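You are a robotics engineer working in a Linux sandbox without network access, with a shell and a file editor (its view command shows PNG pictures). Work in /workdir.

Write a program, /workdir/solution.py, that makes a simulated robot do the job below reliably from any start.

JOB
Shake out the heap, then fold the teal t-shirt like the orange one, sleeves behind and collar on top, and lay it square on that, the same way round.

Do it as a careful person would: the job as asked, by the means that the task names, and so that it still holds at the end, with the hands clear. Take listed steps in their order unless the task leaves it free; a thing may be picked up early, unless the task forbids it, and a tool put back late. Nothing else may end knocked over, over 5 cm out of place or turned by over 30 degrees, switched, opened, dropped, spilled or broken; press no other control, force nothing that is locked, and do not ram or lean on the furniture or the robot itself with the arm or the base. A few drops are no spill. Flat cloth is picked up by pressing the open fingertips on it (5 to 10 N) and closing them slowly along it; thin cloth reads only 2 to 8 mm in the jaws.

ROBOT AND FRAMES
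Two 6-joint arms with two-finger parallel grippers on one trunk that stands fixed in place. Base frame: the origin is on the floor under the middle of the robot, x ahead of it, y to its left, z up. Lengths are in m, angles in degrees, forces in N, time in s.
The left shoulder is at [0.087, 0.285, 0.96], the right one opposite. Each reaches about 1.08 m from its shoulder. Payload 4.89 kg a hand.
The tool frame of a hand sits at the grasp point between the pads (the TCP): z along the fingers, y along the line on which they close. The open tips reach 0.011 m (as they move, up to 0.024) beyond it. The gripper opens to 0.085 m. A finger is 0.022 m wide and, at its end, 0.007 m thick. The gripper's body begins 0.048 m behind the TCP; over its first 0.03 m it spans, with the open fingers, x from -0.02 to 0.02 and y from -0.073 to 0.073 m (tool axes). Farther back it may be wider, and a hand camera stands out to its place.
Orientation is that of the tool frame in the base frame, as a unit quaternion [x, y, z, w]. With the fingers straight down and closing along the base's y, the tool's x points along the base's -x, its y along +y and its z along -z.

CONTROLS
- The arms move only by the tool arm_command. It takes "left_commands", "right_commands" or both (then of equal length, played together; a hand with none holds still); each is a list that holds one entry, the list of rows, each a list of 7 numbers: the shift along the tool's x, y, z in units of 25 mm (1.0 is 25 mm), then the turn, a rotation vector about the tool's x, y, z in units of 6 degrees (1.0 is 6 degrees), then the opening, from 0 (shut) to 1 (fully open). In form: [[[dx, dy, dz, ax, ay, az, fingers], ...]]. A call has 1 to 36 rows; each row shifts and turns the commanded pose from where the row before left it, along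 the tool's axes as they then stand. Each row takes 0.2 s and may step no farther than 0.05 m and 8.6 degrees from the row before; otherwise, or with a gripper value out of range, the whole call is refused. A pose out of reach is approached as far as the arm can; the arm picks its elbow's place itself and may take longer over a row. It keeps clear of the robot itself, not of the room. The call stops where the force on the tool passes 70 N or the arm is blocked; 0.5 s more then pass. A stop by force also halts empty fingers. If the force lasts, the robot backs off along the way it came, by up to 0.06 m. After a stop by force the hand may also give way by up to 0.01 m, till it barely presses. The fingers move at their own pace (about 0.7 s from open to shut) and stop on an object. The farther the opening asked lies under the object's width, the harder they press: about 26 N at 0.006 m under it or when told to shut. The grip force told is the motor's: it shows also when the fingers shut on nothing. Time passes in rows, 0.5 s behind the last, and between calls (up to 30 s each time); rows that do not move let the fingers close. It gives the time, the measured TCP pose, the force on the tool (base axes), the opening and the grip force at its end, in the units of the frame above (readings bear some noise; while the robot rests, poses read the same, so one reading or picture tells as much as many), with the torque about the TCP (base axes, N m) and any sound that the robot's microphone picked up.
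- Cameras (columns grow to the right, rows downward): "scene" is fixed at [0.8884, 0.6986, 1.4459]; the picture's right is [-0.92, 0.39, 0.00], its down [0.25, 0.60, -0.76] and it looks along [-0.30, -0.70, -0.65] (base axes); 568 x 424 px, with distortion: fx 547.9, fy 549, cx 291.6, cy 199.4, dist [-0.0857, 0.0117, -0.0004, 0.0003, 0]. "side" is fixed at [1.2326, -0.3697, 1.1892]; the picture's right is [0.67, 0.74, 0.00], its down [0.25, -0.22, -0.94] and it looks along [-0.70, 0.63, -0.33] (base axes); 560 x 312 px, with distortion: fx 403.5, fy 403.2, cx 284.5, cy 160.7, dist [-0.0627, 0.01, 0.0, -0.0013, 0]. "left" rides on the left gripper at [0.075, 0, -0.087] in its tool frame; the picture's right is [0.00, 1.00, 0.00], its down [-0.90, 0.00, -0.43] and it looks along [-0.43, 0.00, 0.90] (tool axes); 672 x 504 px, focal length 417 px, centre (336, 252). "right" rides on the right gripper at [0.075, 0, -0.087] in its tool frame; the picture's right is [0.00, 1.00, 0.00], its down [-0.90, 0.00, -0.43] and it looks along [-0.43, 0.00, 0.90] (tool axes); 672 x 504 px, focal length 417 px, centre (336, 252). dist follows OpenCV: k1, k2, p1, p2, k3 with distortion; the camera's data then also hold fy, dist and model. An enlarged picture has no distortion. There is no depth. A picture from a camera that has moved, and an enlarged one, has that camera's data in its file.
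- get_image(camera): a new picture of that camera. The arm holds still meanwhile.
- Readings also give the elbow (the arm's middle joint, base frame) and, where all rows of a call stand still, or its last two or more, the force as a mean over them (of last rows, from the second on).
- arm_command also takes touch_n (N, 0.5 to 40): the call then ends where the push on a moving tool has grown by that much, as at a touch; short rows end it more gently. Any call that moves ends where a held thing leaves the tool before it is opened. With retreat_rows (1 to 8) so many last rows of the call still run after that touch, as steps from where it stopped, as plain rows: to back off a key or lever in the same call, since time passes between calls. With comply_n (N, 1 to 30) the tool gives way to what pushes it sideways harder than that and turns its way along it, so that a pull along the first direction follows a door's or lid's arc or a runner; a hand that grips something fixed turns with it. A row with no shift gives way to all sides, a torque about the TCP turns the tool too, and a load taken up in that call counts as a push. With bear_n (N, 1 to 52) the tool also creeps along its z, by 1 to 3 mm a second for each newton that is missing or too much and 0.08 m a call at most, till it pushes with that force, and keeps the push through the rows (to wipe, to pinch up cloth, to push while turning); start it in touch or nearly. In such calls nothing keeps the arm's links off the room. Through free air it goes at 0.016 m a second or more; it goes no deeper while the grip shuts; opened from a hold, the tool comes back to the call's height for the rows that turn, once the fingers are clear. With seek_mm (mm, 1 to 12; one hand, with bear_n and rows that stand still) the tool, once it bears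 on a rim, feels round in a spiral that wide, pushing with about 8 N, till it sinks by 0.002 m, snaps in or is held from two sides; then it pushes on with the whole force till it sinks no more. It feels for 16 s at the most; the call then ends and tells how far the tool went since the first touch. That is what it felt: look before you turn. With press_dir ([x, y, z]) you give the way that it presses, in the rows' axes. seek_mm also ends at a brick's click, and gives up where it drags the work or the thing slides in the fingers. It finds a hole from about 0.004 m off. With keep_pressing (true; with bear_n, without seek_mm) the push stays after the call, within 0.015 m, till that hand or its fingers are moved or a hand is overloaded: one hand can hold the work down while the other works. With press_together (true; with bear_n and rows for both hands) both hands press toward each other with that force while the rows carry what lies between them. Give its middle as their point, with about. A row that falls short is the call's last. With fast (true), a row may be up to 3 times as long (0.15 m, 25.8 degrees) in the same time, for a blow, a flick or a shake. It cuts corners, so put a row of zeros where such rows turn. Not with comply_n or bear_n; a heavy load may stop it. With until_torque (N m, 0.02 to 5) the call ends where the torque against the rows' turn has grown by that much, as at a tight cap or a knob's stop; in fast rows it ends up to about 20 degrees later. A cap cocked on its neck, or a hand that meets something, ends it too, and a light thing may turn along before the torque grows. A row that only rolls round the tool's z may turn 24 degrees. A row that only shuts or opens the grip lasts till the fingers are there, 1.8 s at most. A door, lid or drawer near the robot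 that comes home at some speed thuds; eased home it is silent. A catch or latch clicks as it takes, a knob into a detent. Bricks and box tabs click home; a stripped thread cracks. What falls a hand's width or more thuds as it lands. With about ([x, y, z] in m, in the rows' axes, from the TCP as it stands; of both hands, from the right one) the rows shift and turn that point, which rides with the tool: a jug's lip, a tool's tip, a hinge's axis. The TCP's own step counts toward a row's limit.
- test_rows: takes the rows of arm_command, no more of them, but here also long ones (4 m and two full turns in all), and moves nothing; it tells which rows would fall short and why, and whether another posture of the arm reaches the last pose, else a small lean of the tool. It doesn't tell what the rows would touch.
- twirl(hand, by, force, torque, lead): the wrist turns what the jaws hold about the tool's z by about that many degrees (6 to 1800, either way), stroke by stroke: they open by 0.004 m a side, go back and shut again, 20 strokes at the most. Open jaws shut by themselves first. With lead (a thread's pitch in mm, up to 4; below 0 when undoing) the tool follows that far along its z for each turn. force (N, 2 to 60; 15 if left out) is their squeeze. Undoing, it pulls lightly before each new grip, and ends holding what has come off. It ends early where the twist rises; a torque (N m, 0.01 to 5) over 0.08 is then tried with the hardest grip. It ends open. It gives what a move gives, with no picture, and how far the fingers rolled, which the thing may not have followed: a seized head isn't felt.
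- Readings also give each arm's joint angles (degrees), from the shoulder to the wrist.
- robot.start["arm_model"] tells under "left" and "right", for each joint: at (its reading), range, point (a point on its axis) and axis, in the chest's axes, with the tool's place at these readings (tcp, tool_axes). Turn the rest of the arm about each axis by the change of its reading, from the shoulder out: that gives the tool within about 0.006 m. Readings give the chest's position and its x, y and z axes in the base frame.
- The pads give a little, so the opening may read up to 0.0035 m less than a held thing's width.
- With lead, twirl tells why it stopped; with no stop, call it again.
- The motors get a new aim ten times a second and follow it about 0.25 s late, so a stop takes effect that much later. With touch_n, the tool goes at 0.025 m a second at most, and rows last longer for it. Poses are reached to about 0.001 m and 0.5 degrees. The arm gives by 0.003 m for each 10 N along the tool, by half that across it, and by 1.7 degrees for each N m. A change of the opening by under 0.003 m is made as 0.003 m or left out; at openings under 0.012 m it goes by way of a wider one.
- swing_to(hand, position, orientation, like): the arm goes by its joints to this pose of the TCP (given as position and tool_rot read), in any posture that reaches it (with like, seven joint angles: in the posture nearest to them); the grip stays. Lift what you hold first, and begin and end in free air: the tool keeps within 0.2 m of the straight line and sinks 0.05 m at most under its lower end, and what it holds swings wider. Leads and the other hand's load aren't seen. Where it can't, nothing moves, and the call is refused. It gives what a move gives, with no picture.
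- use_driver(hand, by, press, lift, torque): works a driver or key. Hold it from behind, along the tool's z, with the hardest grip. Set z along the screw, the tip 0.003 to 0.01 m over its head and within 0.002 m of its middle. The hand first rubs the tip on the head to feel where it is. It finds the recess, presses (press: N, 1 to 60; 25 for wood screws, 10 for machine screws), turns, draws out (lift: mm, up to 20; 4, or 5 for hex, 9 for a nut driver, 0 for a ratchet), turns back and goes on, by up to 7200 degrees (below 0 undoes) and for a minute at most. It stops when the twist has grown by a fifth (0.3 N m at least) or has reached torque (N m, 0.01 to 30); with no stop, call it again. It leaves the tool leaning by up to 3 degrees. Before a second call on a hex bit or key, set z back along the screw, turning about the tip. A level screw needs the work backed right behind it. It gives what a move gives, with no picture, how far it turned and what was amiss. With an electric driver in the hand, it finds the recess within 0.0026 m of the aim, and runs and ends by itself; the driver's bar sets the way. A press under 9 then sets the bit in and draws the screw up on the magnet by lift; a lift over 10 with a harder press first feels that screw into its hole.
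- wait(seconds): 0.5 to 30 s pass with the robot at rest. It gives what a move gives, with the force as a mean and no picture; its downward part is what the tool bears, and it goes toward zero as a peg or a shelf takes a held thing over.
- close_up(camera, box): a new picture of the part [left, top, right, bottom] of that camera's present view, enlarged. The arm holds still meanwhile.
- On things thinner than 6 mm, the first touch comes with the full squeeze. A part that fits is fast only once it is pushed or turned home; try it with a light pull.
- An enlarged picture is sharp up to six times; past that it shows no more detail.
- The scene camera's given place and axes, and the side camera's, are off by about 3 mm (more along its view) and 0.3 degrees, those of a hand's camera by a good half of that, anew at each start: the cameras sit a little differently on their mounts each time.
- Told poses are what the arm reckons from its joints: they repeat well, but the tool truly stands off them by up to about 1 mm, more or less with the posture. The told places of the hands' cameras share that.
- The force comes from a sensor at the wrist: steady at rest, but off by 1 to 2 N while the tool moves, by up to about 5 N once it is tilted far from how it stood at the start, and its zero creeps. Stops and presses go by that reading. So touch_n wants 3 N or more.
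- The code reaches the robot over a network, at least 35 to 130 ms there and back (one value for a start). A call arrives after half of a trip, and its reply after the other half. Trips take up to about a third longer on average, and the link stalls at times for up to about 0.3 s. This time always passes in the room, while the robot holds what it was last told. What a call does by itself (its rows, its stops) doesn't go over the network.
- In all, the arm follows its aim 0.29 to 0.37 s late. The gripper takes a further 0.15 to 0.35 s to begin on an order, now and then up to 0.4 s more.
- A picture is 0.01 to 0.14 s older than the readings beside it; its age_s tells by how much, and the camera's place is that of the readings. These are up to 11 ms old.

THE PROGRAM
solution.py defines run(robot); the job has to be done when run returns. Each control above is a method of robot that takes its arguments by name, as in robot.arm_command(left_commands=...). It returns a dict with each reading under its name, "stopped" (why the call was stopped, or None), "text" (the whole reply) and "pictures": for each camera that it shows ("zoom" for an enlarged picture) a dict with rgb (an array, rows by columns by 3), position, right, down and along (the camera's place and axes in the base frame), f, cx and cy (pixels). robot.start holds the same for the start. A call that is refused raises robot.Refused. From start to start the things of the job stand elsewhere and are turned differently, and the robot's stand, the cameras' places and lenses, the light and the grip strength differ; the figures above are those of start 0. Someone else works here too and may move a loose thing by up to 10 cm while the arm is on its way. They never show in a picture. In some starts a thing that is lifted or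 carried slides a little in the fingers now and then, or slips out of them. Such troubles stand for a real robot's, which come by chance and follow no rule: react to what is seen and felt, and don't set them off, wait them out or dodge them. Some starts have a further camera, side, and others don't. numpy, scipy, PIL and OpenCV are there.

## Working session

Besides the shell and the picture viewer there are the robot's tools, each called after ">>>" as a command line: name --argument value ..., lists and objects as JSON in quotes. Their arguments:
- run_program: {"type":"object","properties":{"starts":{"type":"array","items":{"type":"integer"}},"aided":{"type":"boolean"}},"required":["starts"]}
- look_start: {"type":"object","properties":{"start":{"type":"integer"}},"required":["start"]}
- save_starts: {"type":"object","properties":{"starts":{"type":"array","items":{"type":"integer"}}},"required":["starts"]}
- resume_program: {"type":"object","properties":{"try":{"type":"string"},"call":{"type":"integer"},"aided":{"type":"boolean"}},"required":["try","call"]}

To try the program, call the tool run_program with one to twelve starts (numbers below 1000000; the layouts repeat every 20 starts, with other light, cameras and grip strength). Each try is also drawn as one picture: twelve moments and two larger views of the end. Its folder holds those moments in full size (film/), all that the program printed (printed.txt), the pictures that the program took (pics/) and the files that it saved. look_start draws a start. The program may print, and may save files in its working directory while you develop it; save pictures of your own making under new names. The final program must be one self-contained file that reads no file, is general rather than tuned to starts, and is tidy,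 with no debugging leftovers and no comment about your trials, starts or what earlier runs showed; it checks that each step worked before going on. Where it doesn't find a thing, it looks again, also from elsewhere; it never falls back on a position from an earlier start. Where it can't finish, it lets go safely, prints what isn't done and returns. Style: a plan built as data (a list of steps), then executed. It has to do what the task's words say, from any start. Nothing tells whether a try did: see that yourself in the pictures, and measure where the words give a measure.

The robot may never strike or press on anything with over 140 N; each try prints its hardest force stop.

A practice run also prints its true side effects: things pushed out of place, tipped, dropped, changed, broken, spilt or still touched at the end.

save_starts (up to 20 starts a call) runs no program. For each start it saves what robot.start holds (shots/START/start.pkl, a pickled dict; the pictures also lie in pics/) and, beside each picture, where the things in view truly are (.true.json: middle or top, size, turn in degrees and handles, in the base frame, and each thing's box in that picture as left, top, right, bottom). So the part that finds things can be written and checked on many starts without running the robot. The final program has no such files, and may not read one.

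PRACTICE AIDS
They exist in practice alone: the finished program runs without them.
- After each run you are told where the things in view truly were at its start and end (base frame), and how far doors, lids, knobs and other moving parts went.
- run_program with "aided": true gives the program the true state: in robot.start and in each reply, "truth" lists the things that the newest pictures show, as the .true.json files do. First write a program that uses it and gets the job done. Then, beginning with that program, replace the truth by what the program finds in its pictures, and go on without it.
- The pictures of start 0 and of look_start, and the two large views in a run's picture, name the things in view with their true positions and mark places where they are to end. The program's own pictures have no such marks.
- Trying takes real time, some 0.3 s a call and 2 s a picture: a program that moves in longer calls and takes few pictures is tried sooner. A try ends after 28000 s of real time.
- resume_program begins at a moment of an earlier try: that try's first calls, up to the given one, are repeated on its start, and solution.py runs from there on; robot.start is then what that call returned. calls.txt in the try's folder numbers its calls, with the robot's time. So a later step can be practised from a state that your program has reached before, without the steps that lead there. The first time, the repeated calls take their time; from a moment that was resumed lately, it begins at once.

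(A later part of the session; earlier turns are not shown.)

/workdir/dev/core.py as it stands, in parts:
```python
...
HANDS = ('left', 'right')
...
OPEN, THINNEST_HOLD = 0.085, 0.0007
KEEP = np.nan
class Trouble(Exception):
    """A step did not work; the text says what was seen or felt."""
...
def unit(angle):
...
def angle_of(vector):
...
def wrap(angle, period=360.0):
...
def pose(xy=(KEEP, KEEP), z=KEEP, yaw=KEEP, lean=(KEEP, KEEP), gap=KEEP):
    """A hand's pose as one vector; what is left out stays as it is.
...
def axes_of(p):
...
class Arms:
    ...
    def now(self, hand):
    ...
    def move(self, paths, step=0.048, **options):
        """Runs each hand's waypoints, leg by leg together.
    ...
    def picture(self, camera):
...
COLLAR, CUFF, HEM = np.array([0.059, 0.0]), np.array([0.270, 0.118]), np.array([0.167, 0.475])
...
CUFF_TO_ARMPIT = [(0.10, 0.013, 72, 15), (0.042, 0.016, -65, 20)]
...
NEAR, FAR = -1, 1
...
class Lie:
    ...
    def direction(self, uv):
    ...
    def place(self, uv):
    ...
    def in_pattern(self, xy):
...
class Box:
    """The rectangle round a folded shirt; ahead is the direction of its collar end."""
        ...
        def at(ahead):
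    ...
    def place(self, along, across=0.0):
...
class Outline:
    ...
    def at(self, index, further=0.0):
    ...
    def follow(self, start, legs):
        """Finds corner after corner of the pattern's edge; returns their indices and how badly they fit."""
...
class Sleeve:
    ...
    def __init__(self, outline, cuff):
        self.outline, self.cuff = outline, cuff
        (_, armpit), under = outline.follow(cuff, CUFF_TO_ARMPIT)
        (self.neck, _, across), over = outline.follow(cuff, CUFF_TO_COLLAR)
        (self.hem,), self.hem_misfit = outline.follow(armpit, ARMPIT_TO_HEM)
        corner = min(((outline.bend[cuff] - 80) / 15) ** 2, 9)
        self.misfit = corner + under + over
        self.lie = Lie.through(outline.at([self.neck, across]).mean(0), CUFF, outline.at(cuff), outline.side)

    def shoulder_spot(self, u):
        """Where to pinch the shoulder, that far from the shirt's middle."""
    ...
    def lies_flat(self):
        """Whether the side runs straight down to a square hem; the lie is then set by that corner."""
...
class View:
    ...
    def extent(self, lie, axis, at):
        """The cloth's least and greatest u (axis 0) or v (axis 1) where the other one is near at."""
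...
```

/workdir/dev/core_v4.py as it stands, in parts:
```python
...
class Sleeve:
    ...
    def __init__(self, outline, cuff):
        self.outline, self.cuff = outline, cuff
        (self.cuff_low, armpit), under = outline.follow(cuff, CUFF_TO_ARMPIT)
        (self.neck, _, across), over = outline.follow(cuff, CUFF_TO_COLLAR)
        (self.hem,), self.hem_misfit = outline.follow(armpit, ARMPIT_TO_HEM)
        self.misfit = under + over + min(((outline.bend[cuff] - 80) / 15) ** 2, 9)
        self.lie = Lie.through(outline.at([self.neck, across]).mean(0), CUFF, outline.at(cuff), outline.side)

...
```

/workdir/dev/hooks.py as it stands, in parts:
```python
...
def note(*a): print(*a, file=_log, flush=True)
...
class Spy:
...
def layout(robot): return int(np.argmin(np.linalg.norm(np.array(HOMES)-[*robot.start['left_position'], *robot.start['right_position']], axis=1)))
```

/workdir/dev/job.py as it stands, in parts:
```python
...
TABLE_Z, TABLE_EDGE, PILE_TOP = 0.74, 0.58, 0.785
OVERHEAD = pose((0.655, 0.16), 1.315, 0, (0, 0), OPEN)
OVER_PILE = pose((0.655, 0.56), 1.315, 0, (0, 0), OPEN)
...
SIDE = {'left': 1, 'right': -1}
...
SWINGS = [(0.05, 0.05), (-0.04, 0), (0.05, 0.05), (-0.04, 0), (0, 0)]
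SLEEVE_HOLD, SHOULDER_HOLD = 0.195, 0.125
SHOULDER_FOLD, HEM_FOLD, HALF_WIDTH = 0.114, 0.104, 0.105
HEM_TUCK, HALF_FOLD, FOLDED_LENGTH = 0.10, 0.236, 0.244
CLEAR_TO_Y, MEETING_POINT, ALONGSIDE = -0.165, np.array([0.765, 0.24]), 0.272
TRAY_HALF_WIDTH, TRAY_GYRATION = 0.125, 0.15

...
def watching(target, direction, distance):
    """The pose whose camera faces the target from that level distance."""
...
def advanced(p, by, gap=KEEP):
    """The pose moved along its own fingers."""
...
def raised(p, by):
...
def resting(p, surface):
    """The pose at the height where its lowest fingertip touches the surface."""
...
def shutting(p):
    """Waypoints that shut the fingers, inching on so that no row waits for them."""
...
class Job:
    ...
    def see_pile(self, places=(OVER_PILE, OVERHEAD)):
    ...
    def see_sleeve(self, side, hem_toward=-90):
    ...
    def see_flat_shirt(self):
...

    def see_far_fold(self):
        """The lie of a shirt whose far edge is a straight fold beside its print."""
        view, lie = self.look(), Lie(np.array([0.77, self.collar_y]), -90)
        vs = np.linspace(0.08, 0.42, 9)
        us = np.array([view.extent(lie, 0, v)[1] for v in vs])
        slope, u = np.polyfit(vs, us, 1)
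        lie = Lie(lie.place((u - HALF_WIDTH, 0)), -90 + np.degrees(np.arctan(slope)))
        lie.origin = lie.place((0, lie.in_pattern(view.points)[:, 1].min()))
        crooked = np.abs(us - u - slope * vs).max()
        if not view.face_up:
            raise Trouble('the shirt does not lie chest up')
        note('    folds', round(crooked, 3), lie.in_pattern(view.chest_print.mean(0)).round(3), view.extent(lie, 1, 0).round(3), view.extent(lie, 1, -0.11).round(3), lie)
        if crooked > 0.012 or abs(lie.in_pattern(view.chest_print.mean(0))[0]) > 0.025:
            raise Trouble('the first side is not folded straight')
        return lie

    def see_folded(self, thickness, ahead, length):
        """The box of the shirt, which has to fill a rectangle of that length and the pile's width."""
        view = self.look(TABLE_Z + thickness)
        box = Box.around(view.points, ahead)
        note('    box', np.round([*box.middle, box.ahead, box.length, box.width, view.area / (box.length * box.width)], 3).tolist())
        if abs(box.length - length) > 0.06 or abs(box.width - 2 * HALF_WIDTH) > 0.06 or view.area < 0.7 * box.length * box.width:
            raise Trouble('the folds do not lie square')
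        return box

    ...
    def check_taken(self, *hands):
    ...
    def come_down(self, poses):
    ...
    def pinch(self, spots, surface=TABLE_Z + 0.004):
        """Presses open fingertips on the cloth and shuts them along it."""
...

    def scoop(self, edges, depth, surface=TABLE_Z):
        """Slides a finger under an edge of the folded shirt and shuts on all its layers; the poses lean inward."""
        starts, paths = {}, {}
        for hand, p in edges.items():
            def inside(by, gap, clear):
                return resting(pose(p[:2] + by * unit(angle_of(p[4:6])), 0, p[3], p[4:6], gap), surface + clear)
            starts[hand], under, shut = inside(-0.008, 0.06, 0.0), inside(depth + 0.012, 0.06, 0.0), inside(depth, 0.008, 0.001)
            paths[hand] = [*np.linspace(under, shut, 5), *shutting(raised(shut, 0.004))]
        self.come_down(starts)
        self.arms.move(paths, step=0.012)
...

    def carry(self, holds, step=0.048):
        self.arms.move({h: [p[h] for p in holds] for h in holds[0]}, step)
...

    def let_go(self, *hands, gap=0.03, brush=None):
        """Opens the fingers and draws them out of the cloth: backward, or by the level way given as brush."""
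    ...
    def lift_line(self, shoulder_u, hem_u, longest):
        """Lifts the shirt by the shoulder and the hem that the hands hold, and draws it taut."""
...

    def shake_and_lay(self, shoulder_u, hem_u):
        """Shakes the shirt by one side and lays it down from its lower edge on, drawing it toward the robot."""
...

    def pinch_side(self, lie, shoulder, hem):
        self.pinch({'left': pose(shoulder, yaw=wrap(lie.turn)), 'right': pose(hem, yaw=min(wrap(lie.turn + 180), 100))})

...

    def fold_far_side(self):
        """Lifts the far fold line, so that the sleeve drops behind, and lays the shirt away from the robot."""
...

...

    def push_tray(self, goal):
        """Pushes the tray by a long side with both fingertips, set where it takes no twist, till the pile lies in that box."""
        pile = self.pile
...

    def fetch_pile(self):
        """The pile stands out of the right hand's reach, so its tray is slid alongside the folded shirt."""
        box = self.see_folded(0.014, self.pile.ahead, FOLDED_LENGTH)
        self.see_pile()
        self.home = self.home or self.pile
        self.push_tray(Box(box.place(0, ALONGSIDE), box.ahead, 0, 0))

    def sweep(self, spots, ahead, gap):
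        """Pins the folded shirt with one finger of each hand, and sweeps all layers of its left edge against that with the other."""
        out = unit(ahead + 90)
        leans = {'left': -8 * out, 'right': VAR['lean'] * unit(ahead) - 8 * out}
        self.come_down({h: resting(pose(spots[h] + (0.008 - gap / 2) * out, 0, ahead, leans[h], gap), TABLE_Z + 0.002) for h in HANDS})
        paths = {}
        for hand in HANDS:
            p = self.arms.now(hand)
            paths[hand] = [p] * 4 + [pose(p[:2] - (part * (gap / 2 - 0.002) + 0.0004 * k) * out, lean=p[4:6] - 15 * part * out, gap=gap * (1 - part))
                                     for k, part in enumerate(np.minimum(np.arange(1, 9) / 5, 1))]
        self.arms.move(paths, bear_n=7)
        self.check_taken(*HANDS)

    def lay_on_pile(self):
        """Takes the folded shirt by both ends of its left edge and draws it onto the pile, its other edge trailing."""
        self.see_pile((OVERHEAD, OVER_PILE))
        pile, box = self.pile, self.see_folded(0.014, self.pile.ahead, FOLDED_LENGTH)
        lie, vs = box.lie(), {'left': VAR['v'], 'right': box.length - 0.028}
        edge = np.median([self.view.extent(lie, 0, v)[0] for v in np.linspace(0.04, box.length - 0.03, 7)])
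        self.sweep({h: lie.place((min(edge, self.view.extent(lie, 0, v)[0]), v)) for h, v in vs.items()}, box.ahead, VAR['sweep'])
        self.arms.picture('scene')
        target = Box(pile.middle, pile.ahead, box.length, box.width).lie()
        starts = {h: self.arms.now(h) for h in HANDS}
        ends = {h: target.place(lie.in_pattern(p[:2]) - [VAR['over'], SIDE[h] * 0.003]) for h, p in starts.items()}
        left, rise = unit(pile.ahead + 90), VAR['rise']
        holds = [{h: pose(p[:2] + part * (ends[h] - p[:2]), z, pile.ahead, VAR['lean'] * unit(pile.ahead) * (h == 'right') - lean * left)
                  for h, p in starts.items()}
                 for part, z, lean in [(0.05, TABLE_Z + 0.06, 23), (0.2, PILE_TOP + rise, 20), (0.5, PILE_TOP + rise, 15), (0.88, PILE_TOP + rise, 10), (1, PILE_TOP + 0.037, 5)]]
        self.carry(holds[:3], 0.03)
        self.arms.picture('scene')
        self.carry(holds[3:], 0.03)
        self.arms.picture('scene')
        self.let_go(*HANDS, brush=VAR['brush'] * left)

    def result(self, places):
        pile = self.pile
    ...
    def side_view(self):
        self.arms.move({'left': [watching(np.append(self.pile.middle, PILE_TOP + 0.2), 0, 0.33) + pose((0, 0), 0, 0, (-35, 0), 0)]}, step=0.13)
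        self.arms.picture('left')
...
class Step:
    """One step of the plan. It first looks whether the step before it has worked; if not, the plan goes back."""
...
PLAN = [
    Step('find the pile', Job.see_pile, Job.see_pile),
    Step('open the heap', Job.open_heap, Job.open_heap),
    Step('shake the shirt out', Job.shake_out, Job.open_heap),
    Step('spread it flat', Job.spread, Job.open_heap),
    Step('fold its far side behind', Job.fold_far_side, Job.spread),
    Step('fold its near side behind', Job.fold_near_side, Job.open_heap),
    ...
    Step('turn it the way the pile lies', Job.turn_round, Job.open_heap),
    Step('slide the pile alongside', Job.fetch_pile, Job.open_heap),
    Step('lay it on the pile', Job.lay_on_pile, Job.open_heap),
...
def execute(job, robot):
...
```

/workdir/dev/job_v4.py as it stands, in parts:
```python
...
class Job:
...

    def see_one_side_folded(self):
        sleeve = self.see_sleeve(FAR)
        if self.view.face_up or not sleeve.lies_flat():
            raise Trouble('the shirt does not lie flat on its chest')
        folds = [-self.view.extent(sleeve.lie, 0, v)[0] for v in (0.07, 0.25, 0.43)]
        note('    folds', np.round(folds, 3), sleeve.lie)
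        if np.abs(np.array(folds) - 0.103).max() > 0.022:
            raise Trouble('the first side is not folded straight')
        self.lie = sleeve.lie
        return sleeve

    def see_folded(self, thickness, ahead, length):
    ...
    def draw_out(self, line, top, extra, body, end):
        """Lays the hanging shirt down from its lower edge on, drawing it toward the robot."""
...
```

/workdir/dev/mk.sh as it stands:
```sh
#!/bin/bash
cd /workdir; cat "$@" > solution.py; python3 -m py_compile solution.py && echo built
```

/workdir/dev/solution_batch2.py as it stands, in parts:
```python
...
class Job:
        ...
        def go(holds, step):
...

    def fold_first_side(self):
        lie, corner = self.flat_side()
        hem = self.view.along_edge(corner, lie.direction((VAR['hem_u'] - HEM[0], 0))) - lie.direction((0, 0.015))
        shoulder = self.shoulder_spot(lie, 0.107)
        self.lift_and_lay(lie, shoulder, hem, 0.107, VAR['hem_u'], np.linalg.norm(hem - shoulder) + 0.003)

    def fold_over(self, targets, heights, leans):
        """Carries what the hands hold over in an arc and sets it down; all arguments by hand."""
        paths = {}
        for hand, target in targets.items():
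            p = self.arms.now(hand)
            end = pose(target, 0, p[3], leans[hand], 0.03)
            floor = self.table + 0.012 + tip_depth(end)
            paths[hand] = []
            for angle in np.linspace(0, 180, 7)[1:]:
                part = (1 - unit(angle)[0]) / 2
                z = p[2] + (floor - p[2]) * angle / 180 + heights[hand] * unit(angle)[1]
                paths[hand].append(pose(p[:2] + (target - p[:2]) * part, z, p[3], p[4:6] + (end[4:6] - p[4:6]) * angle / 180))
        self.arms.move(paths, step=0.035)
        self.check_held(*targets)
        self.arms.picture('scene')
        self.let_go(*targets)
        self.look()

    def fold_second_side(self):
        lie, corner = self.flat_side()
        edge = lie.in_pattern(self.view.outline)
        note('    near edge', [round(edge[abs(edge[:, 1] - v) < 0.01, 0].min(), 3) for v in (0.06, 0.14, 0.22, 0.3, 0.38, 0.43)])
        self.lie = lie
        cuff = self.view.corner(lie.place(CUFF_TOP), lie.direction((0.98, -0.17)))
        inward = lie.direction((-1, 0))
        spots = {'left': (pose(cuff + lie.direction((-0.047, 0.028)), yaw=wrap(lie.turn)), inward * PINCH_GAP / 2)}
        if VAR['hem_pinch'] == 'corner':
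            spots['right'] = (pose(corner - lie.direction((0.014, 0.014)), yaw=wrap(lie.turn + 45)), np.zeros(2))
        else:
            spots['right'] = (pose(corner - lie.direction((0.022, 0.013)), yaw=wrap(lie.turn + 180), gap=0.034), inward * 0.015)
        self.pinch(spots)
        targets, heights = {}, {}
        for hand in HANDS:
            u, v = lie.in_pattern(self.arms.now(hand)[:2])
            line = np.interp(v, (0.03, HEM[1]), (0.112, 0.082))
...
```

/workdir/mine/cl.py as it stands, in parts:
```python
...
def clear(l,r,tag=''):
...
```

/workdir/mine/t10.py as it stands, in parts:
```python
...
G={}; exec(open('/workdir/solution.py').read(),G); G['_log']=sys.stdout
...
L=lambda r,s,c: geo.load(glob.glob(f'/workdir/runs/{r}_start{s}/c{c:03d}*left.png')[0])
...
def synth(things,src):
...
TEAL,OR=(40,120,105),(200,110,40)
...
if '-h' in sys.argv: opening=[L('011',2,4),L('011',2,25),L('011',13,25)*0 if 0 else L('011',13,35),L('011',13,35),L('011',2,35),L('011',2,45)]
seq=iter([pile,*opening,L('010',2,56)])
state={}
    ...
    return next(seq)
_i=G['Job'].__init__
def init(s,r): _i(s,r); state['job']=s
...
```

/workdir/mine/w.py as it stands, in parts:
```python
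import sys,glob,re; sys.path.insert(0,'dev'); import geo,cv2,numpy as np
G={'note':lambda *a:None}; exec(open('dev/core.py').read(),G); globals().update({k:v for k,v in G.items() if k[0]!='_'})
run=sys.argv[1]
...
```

```bash
cd /workdir; cp dev/job.py dev/job_v7.py; cp dev/core.py dev/core_v7.py
python3 - <<'E'
c=open('dev/core.py').read()
c=c.replace("(_, armpit), under = outline.follow(cuff, CUFF_TO_ARMPIT)","(self.cuff_low, armpit), under = outline.follow(cuff, CUFF_TO_ARMPIT)")
open('dev/core.py','w').write(c)
j=open('dev/job.py').read()
def cut(a,b,new):
    global j
    i,k=j.index(a),j.index(b); assert i<k; j=j[:i]+new+j[k:]
cut("SHOULDER_FOLD, HEM_FOLD, HALF_WIDTH","TRAY_HALF_WIDTH, TRAY_GYRATION","""FIRST_FOLD, SECOND_FOLD = {'left': 0.112, 'right': 0.098}, {'left': 0.124, 'right': 0.104}
HALF_WIDTH, FOLDED_LENGTH = 0.105, 0.24
FOLDED_Y, MEETING_POINT = -0.02, np.array([0.76, 0.235])
""")
cut("    def see_far_fold(self):","    def see_folded(self",'''    def see_one_side_folded(self):
        sleeve = self.see_sleeve(FAR)
        if self.view.face_up or not sleeve.lies_flat():
            raise Trouble('the shirt does not lie flat on its chest')
        folds = [-self.view.extent(sleeve.lie, 0, v)[0] for v in (0.07, 0.25, 0.43)]
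        note('    folds', np.round(folds, 3), sleeve.lie)
        if np.abs(np.array(folds) - HALF_WIDTH).max() > 0.022:
            raise Trouble('the first side is not folded straight')
        return sleeve

''')
cut("    def scoop(self","    def carry(self","")
cut("    def shake_and_lay(self","    def pinch_side(self",'''    def draw_out(self, line, top, shoulder_u, hem_u, end):
        """Lays the hanging shirt down from its lower edge on, drawing it toward the robot."""
        path = [(1.02, top - 0.01, 90), (0.93, hem_u + HEM[0] + 0.04, 90), (end + 0.045, 0.06, 135), (end, 0.036, 170)]
        self.carry([line.at(x, height, 40, (shoulder_u - hem_u) * unit(slant)) for x, height, slant in path])
        self.let_go(*HANDS)

    def shake_and_lay(self, shoulder_u, hem_u):
        line, top = self.lift_line(shoulder_u, hem_u, 0.405 + 0.55 * (SLEEVE_HOLD - shoulder_u))
        self.carry([line.at(0.86 + dx, top + dz, 10, (0, shoulder_u - hem_u)) for dx, dz in SWINGS], 0.14)
        self.draw_out(line, top, shoulder_u, hem_u, 0.585)

''')
cut("    def fold_far_side(self):","    def push_tray(self",'''    def fold_first_side(self):
        """Lifts the far fold line, so that the sleeve drops behind, and lays the shirt on its chest."""
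        sleeve, (shoulder_u, hem_u) = self.see_flat_shirt(), FIRST_FOLD.values()
        hem = sleeve.outline.at(sleeve.hem, HEM[0] - hem_u) - sleeve.lie.direction((0, 0.015))
        self.pinch_side(sleeve.lie, sleeve.shoulder_spot(shoulder_u), hem)
        self.draw_out(*self.lift_line(shoulder_u, hem_u, 0.455), shoulder_u, hem_u, 0.62)

    def fold_over(self, ends, heights):
        """Carries what each hand holds over in an arc of that height, and lets go."""
        starts = {h: self.arms.now(h) for h in ends}
        holds = []
        for angle in np.linspace(0, 180, 9)[1:]:
            part = np.repeat([(1 - unit(angle)[0]) / 2, angle / 180, KEEP], [2, 4, 1])
            holds.append({h: raised(p + part * (ends[h] - p), heights[h] * unit(angle)[1]) for h, p in starts.items()})
        self.carry(holds, 0.04)
        self.let_go(*HANDS)

    def fold_second_side(self):
        """Takes the far cuff and hem corner over to the shirt's back."""
        sleeve = self.see_one_side_folded()
        lie, outline = sleeve.lie, sleeve.outline
        along = angle_of(outline.at(sleeve.cuff_low) - outline.at(sleeve.cuff))
        corner = outline.at(sleeve.hem) - lie.direction((0.014, 0.013))
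        self.pinch({'left': pose(outline.at(sleeve.cuff, 0.022) + 0.02 * unit(along - 90), yaw=wrap(along + 90) - 90, gap=0.034),
                    'right': pose(corner, yaw=wrap(lie.turn + 180), gap=0.034)})
        held = {'left': CUFF - 0.02 * unit(31) + 0.022 * unit(121), 'right': (HEM[0] - 0.014, lie.in_pattern(corner)[1])}
        ends = {h: resting(pose(lie.place((2 * SECOND_FOLD[h] - u, v)), 0, self.arms.now(h)[3], (50, 0), 0.03), TABLE_Z + 0.018)
                for h, (u, v) in held.items()}
        self.fold_over(ends, {h: 0.92 * (u - SECOND_FOLD[h]) for h, (u, _) in held.items()})

    def fold_hem_up(self):
        """Takes both ends of the hem over to the shoulders."""
        lie = self.see_folded(0.007, 90, HEM[1]).lie()
        (low, high), shoulders = self.view.extent(lie, 0, 0.44), self.view.extent(lie, 0, 0.08)
        spots, ends, yaw = {}, {}, wrap(lie.turn + 90)
        for hand, u in {'left': high - 0.022, 'right': low + 0.022}.items():
            hem = self.view.extent(lie, 1, u)[1]
            spots[hand] = pose(lie.place((u, hem - 0.02)), yaw=yaw, lean={'left': (0, 0), 'right': (35, 0)}[hand], gap=0.034)
            target = lie.place((u + shoulders.mean() - (low + high) / 2, VAR['hem']))
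            ends[hand] = resting(pose(target, 0, yaw, {'left': (0, -30), 'right': (35, 0)}[hand], 0.03), TABLE_Z + 0.018)
        self.pinch(spots, TABLE_Z + 0.007)
        self.fold_over(ends, {h: 0.13 for h in HANDS})

    # ---- onto the pile

    def turn_to_edge(self):
        """Presses open fingertips on the folded shirt and turns it till its open end overhangs the table's edge."""
        box = self.see_folded(0.014, 90, FOLDED_LENGTH)
        self.length = box.length
        goal = np.array([TABLE_EDGE - VAR['overhang'] + box.length / 2, FOLDED_Y])
        holds = []
        for part in np.linspace(0, 1, 11):
            ahead = np.interp(part, (0.05, 0.8), (box.ahead, 180))
            x = np.interp(part, (0, 0.25, 0.6, 1), (box.middle[0], 0.75, 0.735, goal[0]))
            middle = np.array([x, np.interp(part, (0, 0.8), (box.middle[1], goal[1]))]) - 0.022 * unit(ahead)
            across = ahead - 72
            holds.append({h: pose(middle + SIDE[h] * 0.07 * unit(across), KEEP, across - 180 * (h == 'left'),
                                  {'left': -10, 'right': 30}[h] * unit(across), 0.078) for h in HANDS})
        self.come_down({h: resting(p, TABLE_Z + 0.012) for h, p in holds[0].items()})
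        self.arms.move({h: [self.arms.now(h)] * 5 + [p[h] for p in holds[1:]] for h in HANDS}, step=0.018, bear_n=VAR['press'])
        self.arms.move({h: [pose(z=self.arms.now(h)[2] + 0.003, gap=OPEN), pose(z=TABLE_Z + 0.12)] for h in HANDS})

''')
cut("    def fetch_pile(self):","    def result(self",'''    def fetch_pile(self):
        """The pile stands out of the right hand's reach, so its tray is slid beside the folded shirt."""
        self.see_pile()
        self.home = self.home or self.pile
        self.push_tray(Box(MEETING_POINT, np.clip(self.pile.ahead, -6, 2), 0, 0))

    def lay_on_pile(self):
        """Takes all layers at both overhanging corners, and turns the folded shirt over onto the pile."""
        self.see_pile((OVERHEAD, OVER_PILE))
        pile, box = self.pile, self.see_folded(0.012, 180, FOLDED_LENGTH)
        lie, inward = box.lie(), VAR['inward']
        low, high = self.view.extent(lie, 0, 0.07)
        x, y, half = TABLE_EDGE - 0.03, lie.place(((low + high) / 2, 0.04))[1], (high - low) / 2 - VAR['inset']
        hang = box.place(-box.length / 2)[0] - x - 0.022
        note('    hang', round(hang, 3), round(half, 3))

        def hold(middle, z, pitch, ahead=0.0, gap=KEEP):
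            """Both hands at the corners, their fingers tipped that far forward from straight down."""
            poses = {}
            for hand in HANDS:
                way = np.array([unit(pitch)[1], -SIDE[hand] * np.tan(np.radians(inward)), unit(pitch)[0]])
                lean = np.degrees(np.arctan2(np.linalg.norm(way[:2]), way[2])) * unit(ahead + angle_of(way))
                poses[hand] = pose(middle + SIDE[hand] * half * unit(ahead + 90), z, ahead - SIDE[hand] * (90 + inward * pitch / 90), lean, gap)
            return poses
        grips = hold(np.array([x, y]), TABLE_Z + VAR['grip'], VAR['pitch'], gap=OPEN)
        self.arms.move({h: [raised(advanced(p, -0.07), 0.15), advanced(p, -0.07)] for h, p in grips.items()}, step=(0.1, 0.048))
        self.arms.move({h: [p, *shutting(p)] for h, p in grips.items()}, step=0.025)
        self.arms.picture('left')
        self.arms.picture('scene')
        self.check_taken(*HANDS)
        half += 0.003
        self.carry([hold(np.array([x + part * hang, y]), TABLE_Z + up * hang + 0.02, pitch)
                    for part, up, pitch in [(0.03, 0.2, 72), (0.2, 0.62, 48), (0.45, 0.95, 22), (0.6, 1.4, 0)]], 0.035)
        self.arms.picture('scene')
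        fold = VAR['fold'] - pile.length / 2
        tips = [(0, hang + 0.025), (0, hang + 0.024), (0, hang + 0.023), (0.01, hang - 0.005), (0.05 + VAR['bulge'] * 0.7, hang - 0.045),
                (0.10 + VAR['bulge'], hang - 0.10), (hang - 0.022, 0.042), (hang - 0.008, VAR['low'])]
        holds = [hold(pile.place(fold + by), PILE_TOP + up + 0.022, VAR['back'] * by / hang, pile.ahead) for by, up in tips]
        self.carry(holds, 0.025)
        self.arms.picture('scene')
        self.let_go(*HANDS, gap=0.04, brush=VAR['brush'] * unit(pile.ahead))

''')
cut("    Step('fold its far side behind'","    Step('slide the pile alongside'","""    Step('fold one side behind', Job.fold_first_side, Job.spread),
    Step('fold the other side behind', Job.fold_second_side, Job.open_heap),
    Step('fold the hem up behind', Job.fold_hem_up, Job.open_heap),
    Step('turn its open end to the edge', Job.turn_to_edge, Job.open_heap),
""")
j=j.replace("""        self.arms.move({'left': [watching(np.append(self.pile.middle, PILE_TOP + 0.2), 0, 0.33) + pose((0, 0), 0, 0, (-35, 0), 0)]}, step=0.13)""","""        self.arms.move({'left': [pose(self.pile.middle - [0.2, 0], 0.93, 0, (35, 0))]}, step=0.1)""")
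open('dev/job.py','w').write(j)
E
cat > dev/e11.py <<'E'

NAMES = 'hem overhang press inward inset grip pitch fold bulge low back brush'.split()
VARS = {
 2:  (.052, .060, 5, 25, .030, .002, 88, .005, .030, .022, 0, .05),
 9:  (.052, .070, 5, 25, .030, -.004, 88, .005, .040, .022, -12, .05),
 15: (.046, .060, 5, 30, .025, .002, 80, .015, .030, .016, 0, .05),
 11: (.052, .050, 5, 25, .030, .002, 88, -.005, .020, .022, -12, .05),
 14: (.046, .070, 5, 20, .035, -.004, 88, .005, .030, .016, -12, .06),
 7:  (.052, .060, 4, 25, .025, .002, 88, .015, .040, .022, -20, .04),
 19: (.046, .060, 6, 30, .030, -.004, 80, -.005, .030, .028, 0, .05),
 5:  (.052, .060, 5, 25, .035, .002, 88, .005, .020, .016, -20, .05),
 13: (.046, .050, 5, 20, .030, .002, 88, .005, .030, .022, -12, .06),
 4:  (.052, .060, 5, 25, .030, .002, 88, .005, .030, .022, -12, .05),
 8:  (.052, .060, 5, 25, .030, .002, 88, .005, .030, .022, -12, .05),
 3:  (.052, .060, 5, 25, .030, .002, 88, .005, .030, .022, -12, .05)}
VAR = {}
def run(robot):
    k = layout(robot)
    VAR.update(zip(NAMES, VARS[k]))
    note(k, VAR)
    robot = Spy(robot); robot.limit = 300
    for s in PLAN[-5:]: s.back_to = None
    try: execute(Job(robot), robot)
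    except TimeUp as e: note('TROUBLE', repr(e))
    except Exception: note(traceback.format_exc())
E
dev/mk.sh dev/core.py dev/job.py dev/hooks.py dev/e11.py
python3 - <<'E'
t=open('/workdir/mine/t10.py').read()
i,k=t.index("seq=iter("),t.index("_i=G['Job']")
t=t[:i]+'''seq=iter([pile,*opening,L('011',9,53),L('011',9,60),L('011',9,66)])
state={}
def pics(c,s):
    st=[f.name for f in traceback.extract_stack()]
    J=state['job']
    if 'look' not in st: return pile
    if 'fetch_pile' in st: return pile
    if 'lay_on_pile' in st: return synth([(.64,-.02,180,.235,.21,.752,TEAL),(*G['MEETING_POINT'],float(np.clip(J.home.ahead,-6,2)),.232,.205,.78,OR)],ov)
    if 'result' in st: return synth([(*J.pile.middle,J.pile.ahead,.244,.22,.799,TEAL)],ov if s.r['left_position'][1]<.3 else pile)
    return next(seq)
'''+t[k:]
open('/workdir/mine/t11.py','w').write(t)
E
python3 mine/t11.py 2 -q | cut -c1-170 | tail -88
```

```text
built
60 118.8/5 fold_over.carry | L 782,313,788 o3.0 F0,0,0 | R 643,315,783 o3.0 F0,0,0 
     q [-13.  39.  80. 112.  61. -16.] [ 51.  63.  47. 134. 117.  46.]
61 120.8/5 fold_over.let_go | L 782,333,871 o30.0 F0,0,0 | R 621,315,864 o30.0 F0,0,0 
     q [12. 31. 22. 53. 90. 12.] [ 10.   7. 104. 111.  90.  10.]
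62 122.4/6 see_folded.look | L 655,160,1315 o85.0 F0,0,0 | R 550,-200,1000 o85.0 F0,0,0 
63 see_folded.look PIC left 
    box [0.707, 0.245, 92.0, 0.231, 0.199, 0.947]
     q [   2.   50.   72.  113.   86. -158.] [ 41.  56.  76. 161. 100.  18.]
64 125.6/6 turn_to_edge.come_down | L 774,247,767 o78.0 F0,0,0 | R 642,199,769 o78.0 F0,0,0 
     q [ 19.  40.  97. 143.  82. -53.] [   7.   45.   90.  128.   61. -102.]
65 132.8/6 execute.turn_to_edge | L 636,47,767 o78.0 F0,0,0 | R 679,-87,769 o78.0 F0,0,0 
     q [ 19.  32.  94. 132.  82. -53.] [   7.   37.   87.  118.   61. -102.]
66 134.0/6 execute.turn_to_edge | L 636,47,860 o85.0 F0,0,0 | R 679,-87,860 o85.0 F0,0,0 
     q [-26.  22.  36.  59.  90. -26.] [ 10.   7. 104. 111.  90.  10.]
67 136.0/6 see_pile.look | L 655,560,1315 o85.0 F0,0,0 | R 550,-200,1000 o85.0 F0,0,0 
68 see_pile.look PIC left 
     q [ -39.   45.   61.  106.   90. -117.] [ 10.   7. 104. 111.  90.  10.]
69 137.4/6 fetch_pile.push_tray | L 752,801,914 o85.0 F0,0,0 | R 550,-200,1000 o85.0 F0,0,0 
     q [ -39.   55.   68.  122.   90. -117.] [ 10.   7. 104. 111.  90.  10.]
70 139.2/6 push_tray.come_down | L 752,801,754 o85.0 F0,0,0 | R 550,-200,1000 o85.0 F0,0,0 
     q [ -9.  36.  79. 115.  90. -97.] [ 10.   7. 104. 111.  90.  10.]
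71 145.2/7 fetch_pile.push_tray | L 779,402,894 o85.0 F0,0,0 | R 550,-200,1000 o85.0 F0,0,0 
     q [12. 31. 22. 53. 90. 12.] [ 10.   7. 104. 111.  90.  10.]
72 146.8/7 see_pile.look | L 655,160,1315 o85.0 F0,0,0 | R 550,-200,1000 o85.0 F0,0,0 
73 see_pile.look PIC left 
     q [12. 31. 22. 53. 90. 12.] [ 10.   7. 104. 111.  90.  10.]
74 147.6/7 see_folded.look | L 655,160,1315 o85.0 F0,0,0 | R 550,-200,1000 o85.0 F0,0,0 
75 see_folded.look PIC left 
    box [0.641, -0.019, 180.0, 0.236, 0.212, 1.0]
    hang 0.187 0.075
   !! reach left 9 [0.487 0.086 0.894] 0.017 [ 24.  54. 135. 273.  90. -89.]
   !! reach right 9 [ 0.487 -0.124  0.894] 0.0284 [ 17.  52. 140. 273.  84. -91.]
   !! reach left 10 [0.487 0.086 0.857] 0.0267 [ 25.  58. 133. 273.  92. -89.]
   !! reach right 10 [ 0.487 -0.124  0.857] 0.0387 [ 18.  56. 138. 273.  85. -91.]
   !! reach left 11 [0.487 0.086 0.819] 0.0351 [ 26.  63. 130. 273.  94. -89.]
   !! reach right 11 [ 0.487 -0.124  0.819] 0.0477 [ 20.  61. 135. 273.  87. -90.]
   !! reach left 12 [0.487 0.086 0.782] 0.0422 [ 27.  68. 127. 273.  95. -89.]
   !! reach right 12 [ 0.487 -0.124  0.782] 0.0553 [ 21.  66. 132. 273.  89. -90.]
   !! reach left 13 [0.487 0.086 0.744] 0.0479 [ 28.  73. 123. 273.  97. -88.]
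   !! reach right 13 [ 0.487 -0.124  0.744] 0.0615 [ 22.  71. 128. 273.  91. -90.]
     q [ 28.  73. 123. 273.  97. -88.] [ 22.  71. 128. 273.  91. -90.]
76 151.0/7 execute.lay_on_pile | L 487,86,744 o85.0 F0,0,0 | R 487,-124,744 o85.0 F0,0,0 
   !! reach left 0 [0.508 0.076 0.743] 0.0379 [ 26.  74. 120. 273.  94. -89.]
   !! reach right 0 [ 0.508 -0.114  0.743] 0.0511 [ 20.  73. 125. 273.  88. -90.]
   !! reach left 1 [0.529 0.066 0.743] 0.0276 [ 25.  75. 116. 273.  92. -89.]
   !! reach right 1 [ 0.529 -0.104  0.743] 0.0405 [ 20.  74. 121. 273.  87. -90.]
   !! reach left 2 [0.55  0.056 0.742] 0.0169 [ 24.  77. 112. 273.  90. -89.]
   !! reach right 2 [ 0.55  -0.094  0.742] 0.0297 [ 19.  75. 117. 273.  85. -90.]
   !! reach left 3 [0.551 0.056 0.742] 0.0165 [ 24.  77. 112. 273.  90. -89.]
   !! reach right 3 [ 0.551 -0.094  0.742] 0.0292 [ 19.  75. 117. 273.  85. -90.]
   !! reach left 4 [0.552 0.055 0.742] 0.016 [ 24.  77. 112. 273.  90. -89.]
   !! reach right 4 [ 0.552 -0.093  0.742] 0.0287 [ 19.  75. 116. 273.  85. -90.]
   !! reach left 5 [0.553 0.055 0.742] 0.0156 [ 24.  77. 111. 273.  90. -89.]
   !! reach right 5 [ 0.553 -0.093  0.742] 0.0283 [ 19.  75. 116. 273.  85. -90.]
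   !! reach left 6 [0.554 0.054 0.742] 0.0151 [ 24.  77. 111. 273.  90. -89.]
   !! reach right 6 [ 0.554 -0.092  0.742] 0.0278 [ 19.  76. 116. 273.  85. -90.]
   !! reach left 7 [0.555 0.054 0.742] 0.0146 [ 24.  77. 111. 273.  90. -89.]
   !! reach right 7 [ 0.555 -0.092  0.742] 0.0273 [ 19.  76. 116. 273.  85. -90.]
     q [ 24.  77. 111. 273.  90. -89.] [ 19.  76. 116. 273.  85. -90.]
77 153.2/7 execute.lay_on_pile | L 555,54,742 o3.0 F0,0,0 | R 555,-92,742 o3.0 F0,0,0 
78 execute.lay_on_pile PIC left 
79 execute.lay_on_pile PIC scene 
   !! reach right 0 [ 0.555 -0.094  0.76 ] 0.0111 [ 17.  73. 120. 273.  83. -89.]
     q [ 11.  23.  84. 113.  66. -77.] [  8.  21.  87. 112.  65. -81.]
80 156.8/7 lay_on_pile.carry | L 662,59,1022 o3.0 F0,0,0 | R 662,-97,1022 o3.0 F0,0,0 
81 execute.lay_on_pile PIC scene 
     q [-10.  47.  73. 117.  65. -99.] [ 23.  75.  20. 105.  67. -67.]
82 162.6/8 lay_on_pile.carry | L 824,317,829 o3.0 F0,0,0 | R 830,161,829 o3.0 F0,0,0 
83 execute.lay_on_pile PIC scene 
     q [-10.  50.  58. 105.  65. -98.] [ 21.  74.  22. 119.  64. -65.]
84 164.6/8 lay_on_pile.let_go | L 874,319,879 o40.0 F0,0,0 | R 880,163,879 o40.0 F0,0,0 
     q [12. 31. 22. 53. 90. 12.] [ 10.   7. 104. 111.  90.  10.]
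85 166.4/8 result.look | L 655,160,1315 o85.0 F0,0,0 | R 550,-200,1000 o85.0 F0,0,0 
86 result.look PIC left 
    result [0.001, 0.001, 0.0, 0.247, 0.223, 0.99] Box(middle=array([0.76039335, 0.23587511]), ahead=np.float64(2.3046523285135545), length=np.float64(0.23426377404720522
     q [ 17.  44.  62. 106.  90. 109.] [ 10.   7. 104. 111.  90.  10.]
87 168.0/8 return_pile.push_tray | L 761,70,914 o85.0 F0,0,0 | R 550,-200,1000 o85.0 F0,0,0 
     q [ 17.  54.  69. 123.  90. 109.] [ 10.   7. 104. 111.  90.  10.]
88 169.8/8 push_tray.come_down | L 761,70,754 o85.0 F0,0,0 | R 550,-200,1000 o85.0 F0,0,0 
     q [-15.  38.  76. 114.  90.  87.] [ 10.   7. 104. 111.  90.  10.]
89 176.0/8 return_pile.push_tray | L 788,475,894 o85.0 F0,0,0 | R 550,-200,1000 o85.0 F0,0,0 
     q [-26.  22.  36.  59.  90. -26.] [ 10.   7. 104. 111.  90.  10.]
90 177.6/8 result.look | L 655,560,1315 o85.0 F0,0,0 | R 550,-200,1000 o85.0 F0,0,0 
91 result.look PIC left 
    result [0.001, 0.001, 0.0, 0.247, 0.223, 0.99] Box(middle=array([0.76099279, 0.63293874]), ahead=np.float64(11.813729315932598), length=np.float64(0.22851447137766034
     q [-49.   7. 132. 164.  64. -43.] [ 10.   7. 104. 111.  90.  10.]
92 179.2/8 return_pile.side_view | L 561,633,930 o85.0 F0,0,0 | R 550,-200,1000 o85.0 F0,0,0 
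93 return_pile.side_view PIC left 
```

```bash
cd /workdir/mine; python3 - <<'E'
from cl import *
print(np.array(kin.M['left']['range'])[kin.IDX], np.array(kin.M['right']['range'])[kin.IDX])
SIDE={'left':1,'right':-1}
def hold(x,y,half,z,pitch,inward):
    P={}
    for hand in HANDS:
        way = np.array([unit(pitch)[1], -SIDE[hand] * np.tan(np.radians(inward)), unit(pitch)[0]])
        lean = np.degrees(np.arctan2(np.linalg.norm(way[:2]), way[2])) * unit(angle_of(way))
        P[hand]=pose((x,y+SIDE[hand]*half),z,-SIDE[hand]*(90+inward*pitch/90),lean,0.085)
    return P
for inward in (10,15,20,25):
  for pitch in (60,66,72,78):
    for x in (.51,):
        P=hold(x,-.02,.075,.738,pitch,inward); clear(P['left'],P['right'],f'g{inward} p{pitch} x{x} n{axes_of(P["left"])[:,1].round(2)}')
E
```

```text
[[-170.  170.]
 [ -95.  112.]
 [   2.  164.]
 [ -66.  273.]
 [-170.  170.]
 [-175.  175.]] [[-170.  170.]
 [ -95.  112.]
 [   2.  164.]
 [ -66.  273.]
 [-170.  170.]
 [-175.  175.]]
g10 p60 x0.51 n[ 0.5  -0.02  0.87] clear 0.090 (3, 3) err 0.000 0.000 lean [ 59. -12.] [59. 12.] q [ 34.  62. 125. 245. 109. -74.] [ 28.  63. 129. 251. 105. -77.]
g10 p66 x0.51 n[ 0.4  -0.01  0.91] clear 0.090 (3, 3) err 0.000 0.000 lean [ 65. -13.] [65. 13.] q [ 35.  66. 122. 253. 112. -76.] [ 29.  67. 127. 259. 107. -79.]
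g10 p72 x0.51 n[ 0.31 -0.01  0.95] clear 0.090 (3, 3) err 0.000 0.000 lean [ 71. -13.] [71. 13.] q [ 35.  70. 119. 260. 114. -79.] [ 30.  71. 123. 266. 108. -81.]
g10 p78 x0.51 n[ 0.21 -0.01  0.98] clear 0.090 (3, 3) err 0.000 0.000 lean [ 77. -14.] [77. 14.] q [ 36.  74. 116. 267. 115. -83.] [ 30.  75. 120. 273. 110. -84.]
g15 p60 x0.51 n[ 0.49 -0.02  0.87] clear 0.104 (3, 3) err 0.000 0.000 lean [ 58. -18.] [58. 18.] q [ 31.  63. 126. 249. 102. -76.] [ 25.  64. 130. 255.  97. -79.]
g15 p66 x0.51 n[ 0.4  -0.02  0.92] clear 0.104 (3, 3) err 0.000 0.000 lean [ 64. -19.] [64. 19.] q [ 32.  67. 124. 257. 104. -79.] [ 26.  68. 128. 263.  99. -81.]
g15 p72 x0.51 n[ 0.3  -0.02  0.95] clear 0.104 (3, 3) err 0.000 0.000 lean [ 70. -20.] [70. 20.] q [ 32.  71. 121. 263. 106. -81.] [ 26.  72. 125. 269. 100. -83.]
g15 p78 x0.51 n[ 0.2  -0.01  0.98] clear 0.104 (3, 3) err 0.000 0.007 lean [ 76. -21.] [76. 21.] q [ 33.  75. 117. 270. 107. -84.] [ 28.  75. 122. 273. 103. -85.]
g20 p60 x0.51 n[ 0.49 -0.03  0.87] clear 0.118 (3, 3) err 0.000 0.000 lean [ 57. -24.] [57. 24.] q [ 27.  64. 127. 253.  94. -78.] [ 21.  65. 131. 258.  89. -81.]
g20 p66 x0.51 n[ 0.4  -0.03  0.92] clear 0.118 (3, 3) err 0.000 0.000 lean [ 63. -25.] [63. 25.] q [ 28.  68. 125. 260.  96. -80.] [ 22.  69. 129. 265.  90. -83.]
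g20 p72 x0.51 n[ 0.3  -0.02  0.95] clear 0.118 (3, 3) err 0.000 0.000 lean [ 68. -26.] [68. 26.] q [ 29.  72. 122. 266.  98. -83.] [ 23.  73. 126. 272.  92. -85.]
g20 p78 x0.51 n[ 0.2  -0.02  0.98] clear 0.118 (3, 3) err 0.000 0.013 lean [ 74. -27.] [74. 27.] q [ 29.  75. 119. 272.  99. -85.] [ 24.  74. 123. 273.  95. -86.]
g25 p60 x0.51 n[ 0.49 -0.03  0.87] clear 0.120 (6, 6) err 0.000 0.000 lean [ 56. -30.] [56. 30.] q [ 24.  65. 128. 256.  86. -80.] [ 18.  66. 132. 260.  80. -83.]
g25 p66 x0.51 n[ 0.39 -0.03  0.92] clear 0.120 (6, 6) err 0.000 0.000 lean [ 61. -31.] [61. 31.] q [ 25.  69. 125. 263.  88. -82.] [ 18.  70. 129. 268.  82. -85.]
g25 p72 x0.51 n[ 0.3  -0.03  0.95] clear 0.120 (6, 6) err 0.000 0.003 lean [ 66. -32.] [66. 32.] q [ 25.  72. 123. 269.  89. -84.] [ 19.  73. 127. 273.  83. -86.]
g25 p78 x0.51 n[ 0.2  -0.02  0.98] clear 0.120 (6, 6) err 0.005 0.018 lean [ 71. -34.] [71. 34.] q [ 26.  75. 120. 273.  91. -86.] [ 20.  74. 125. 273.  86. -87.]
```

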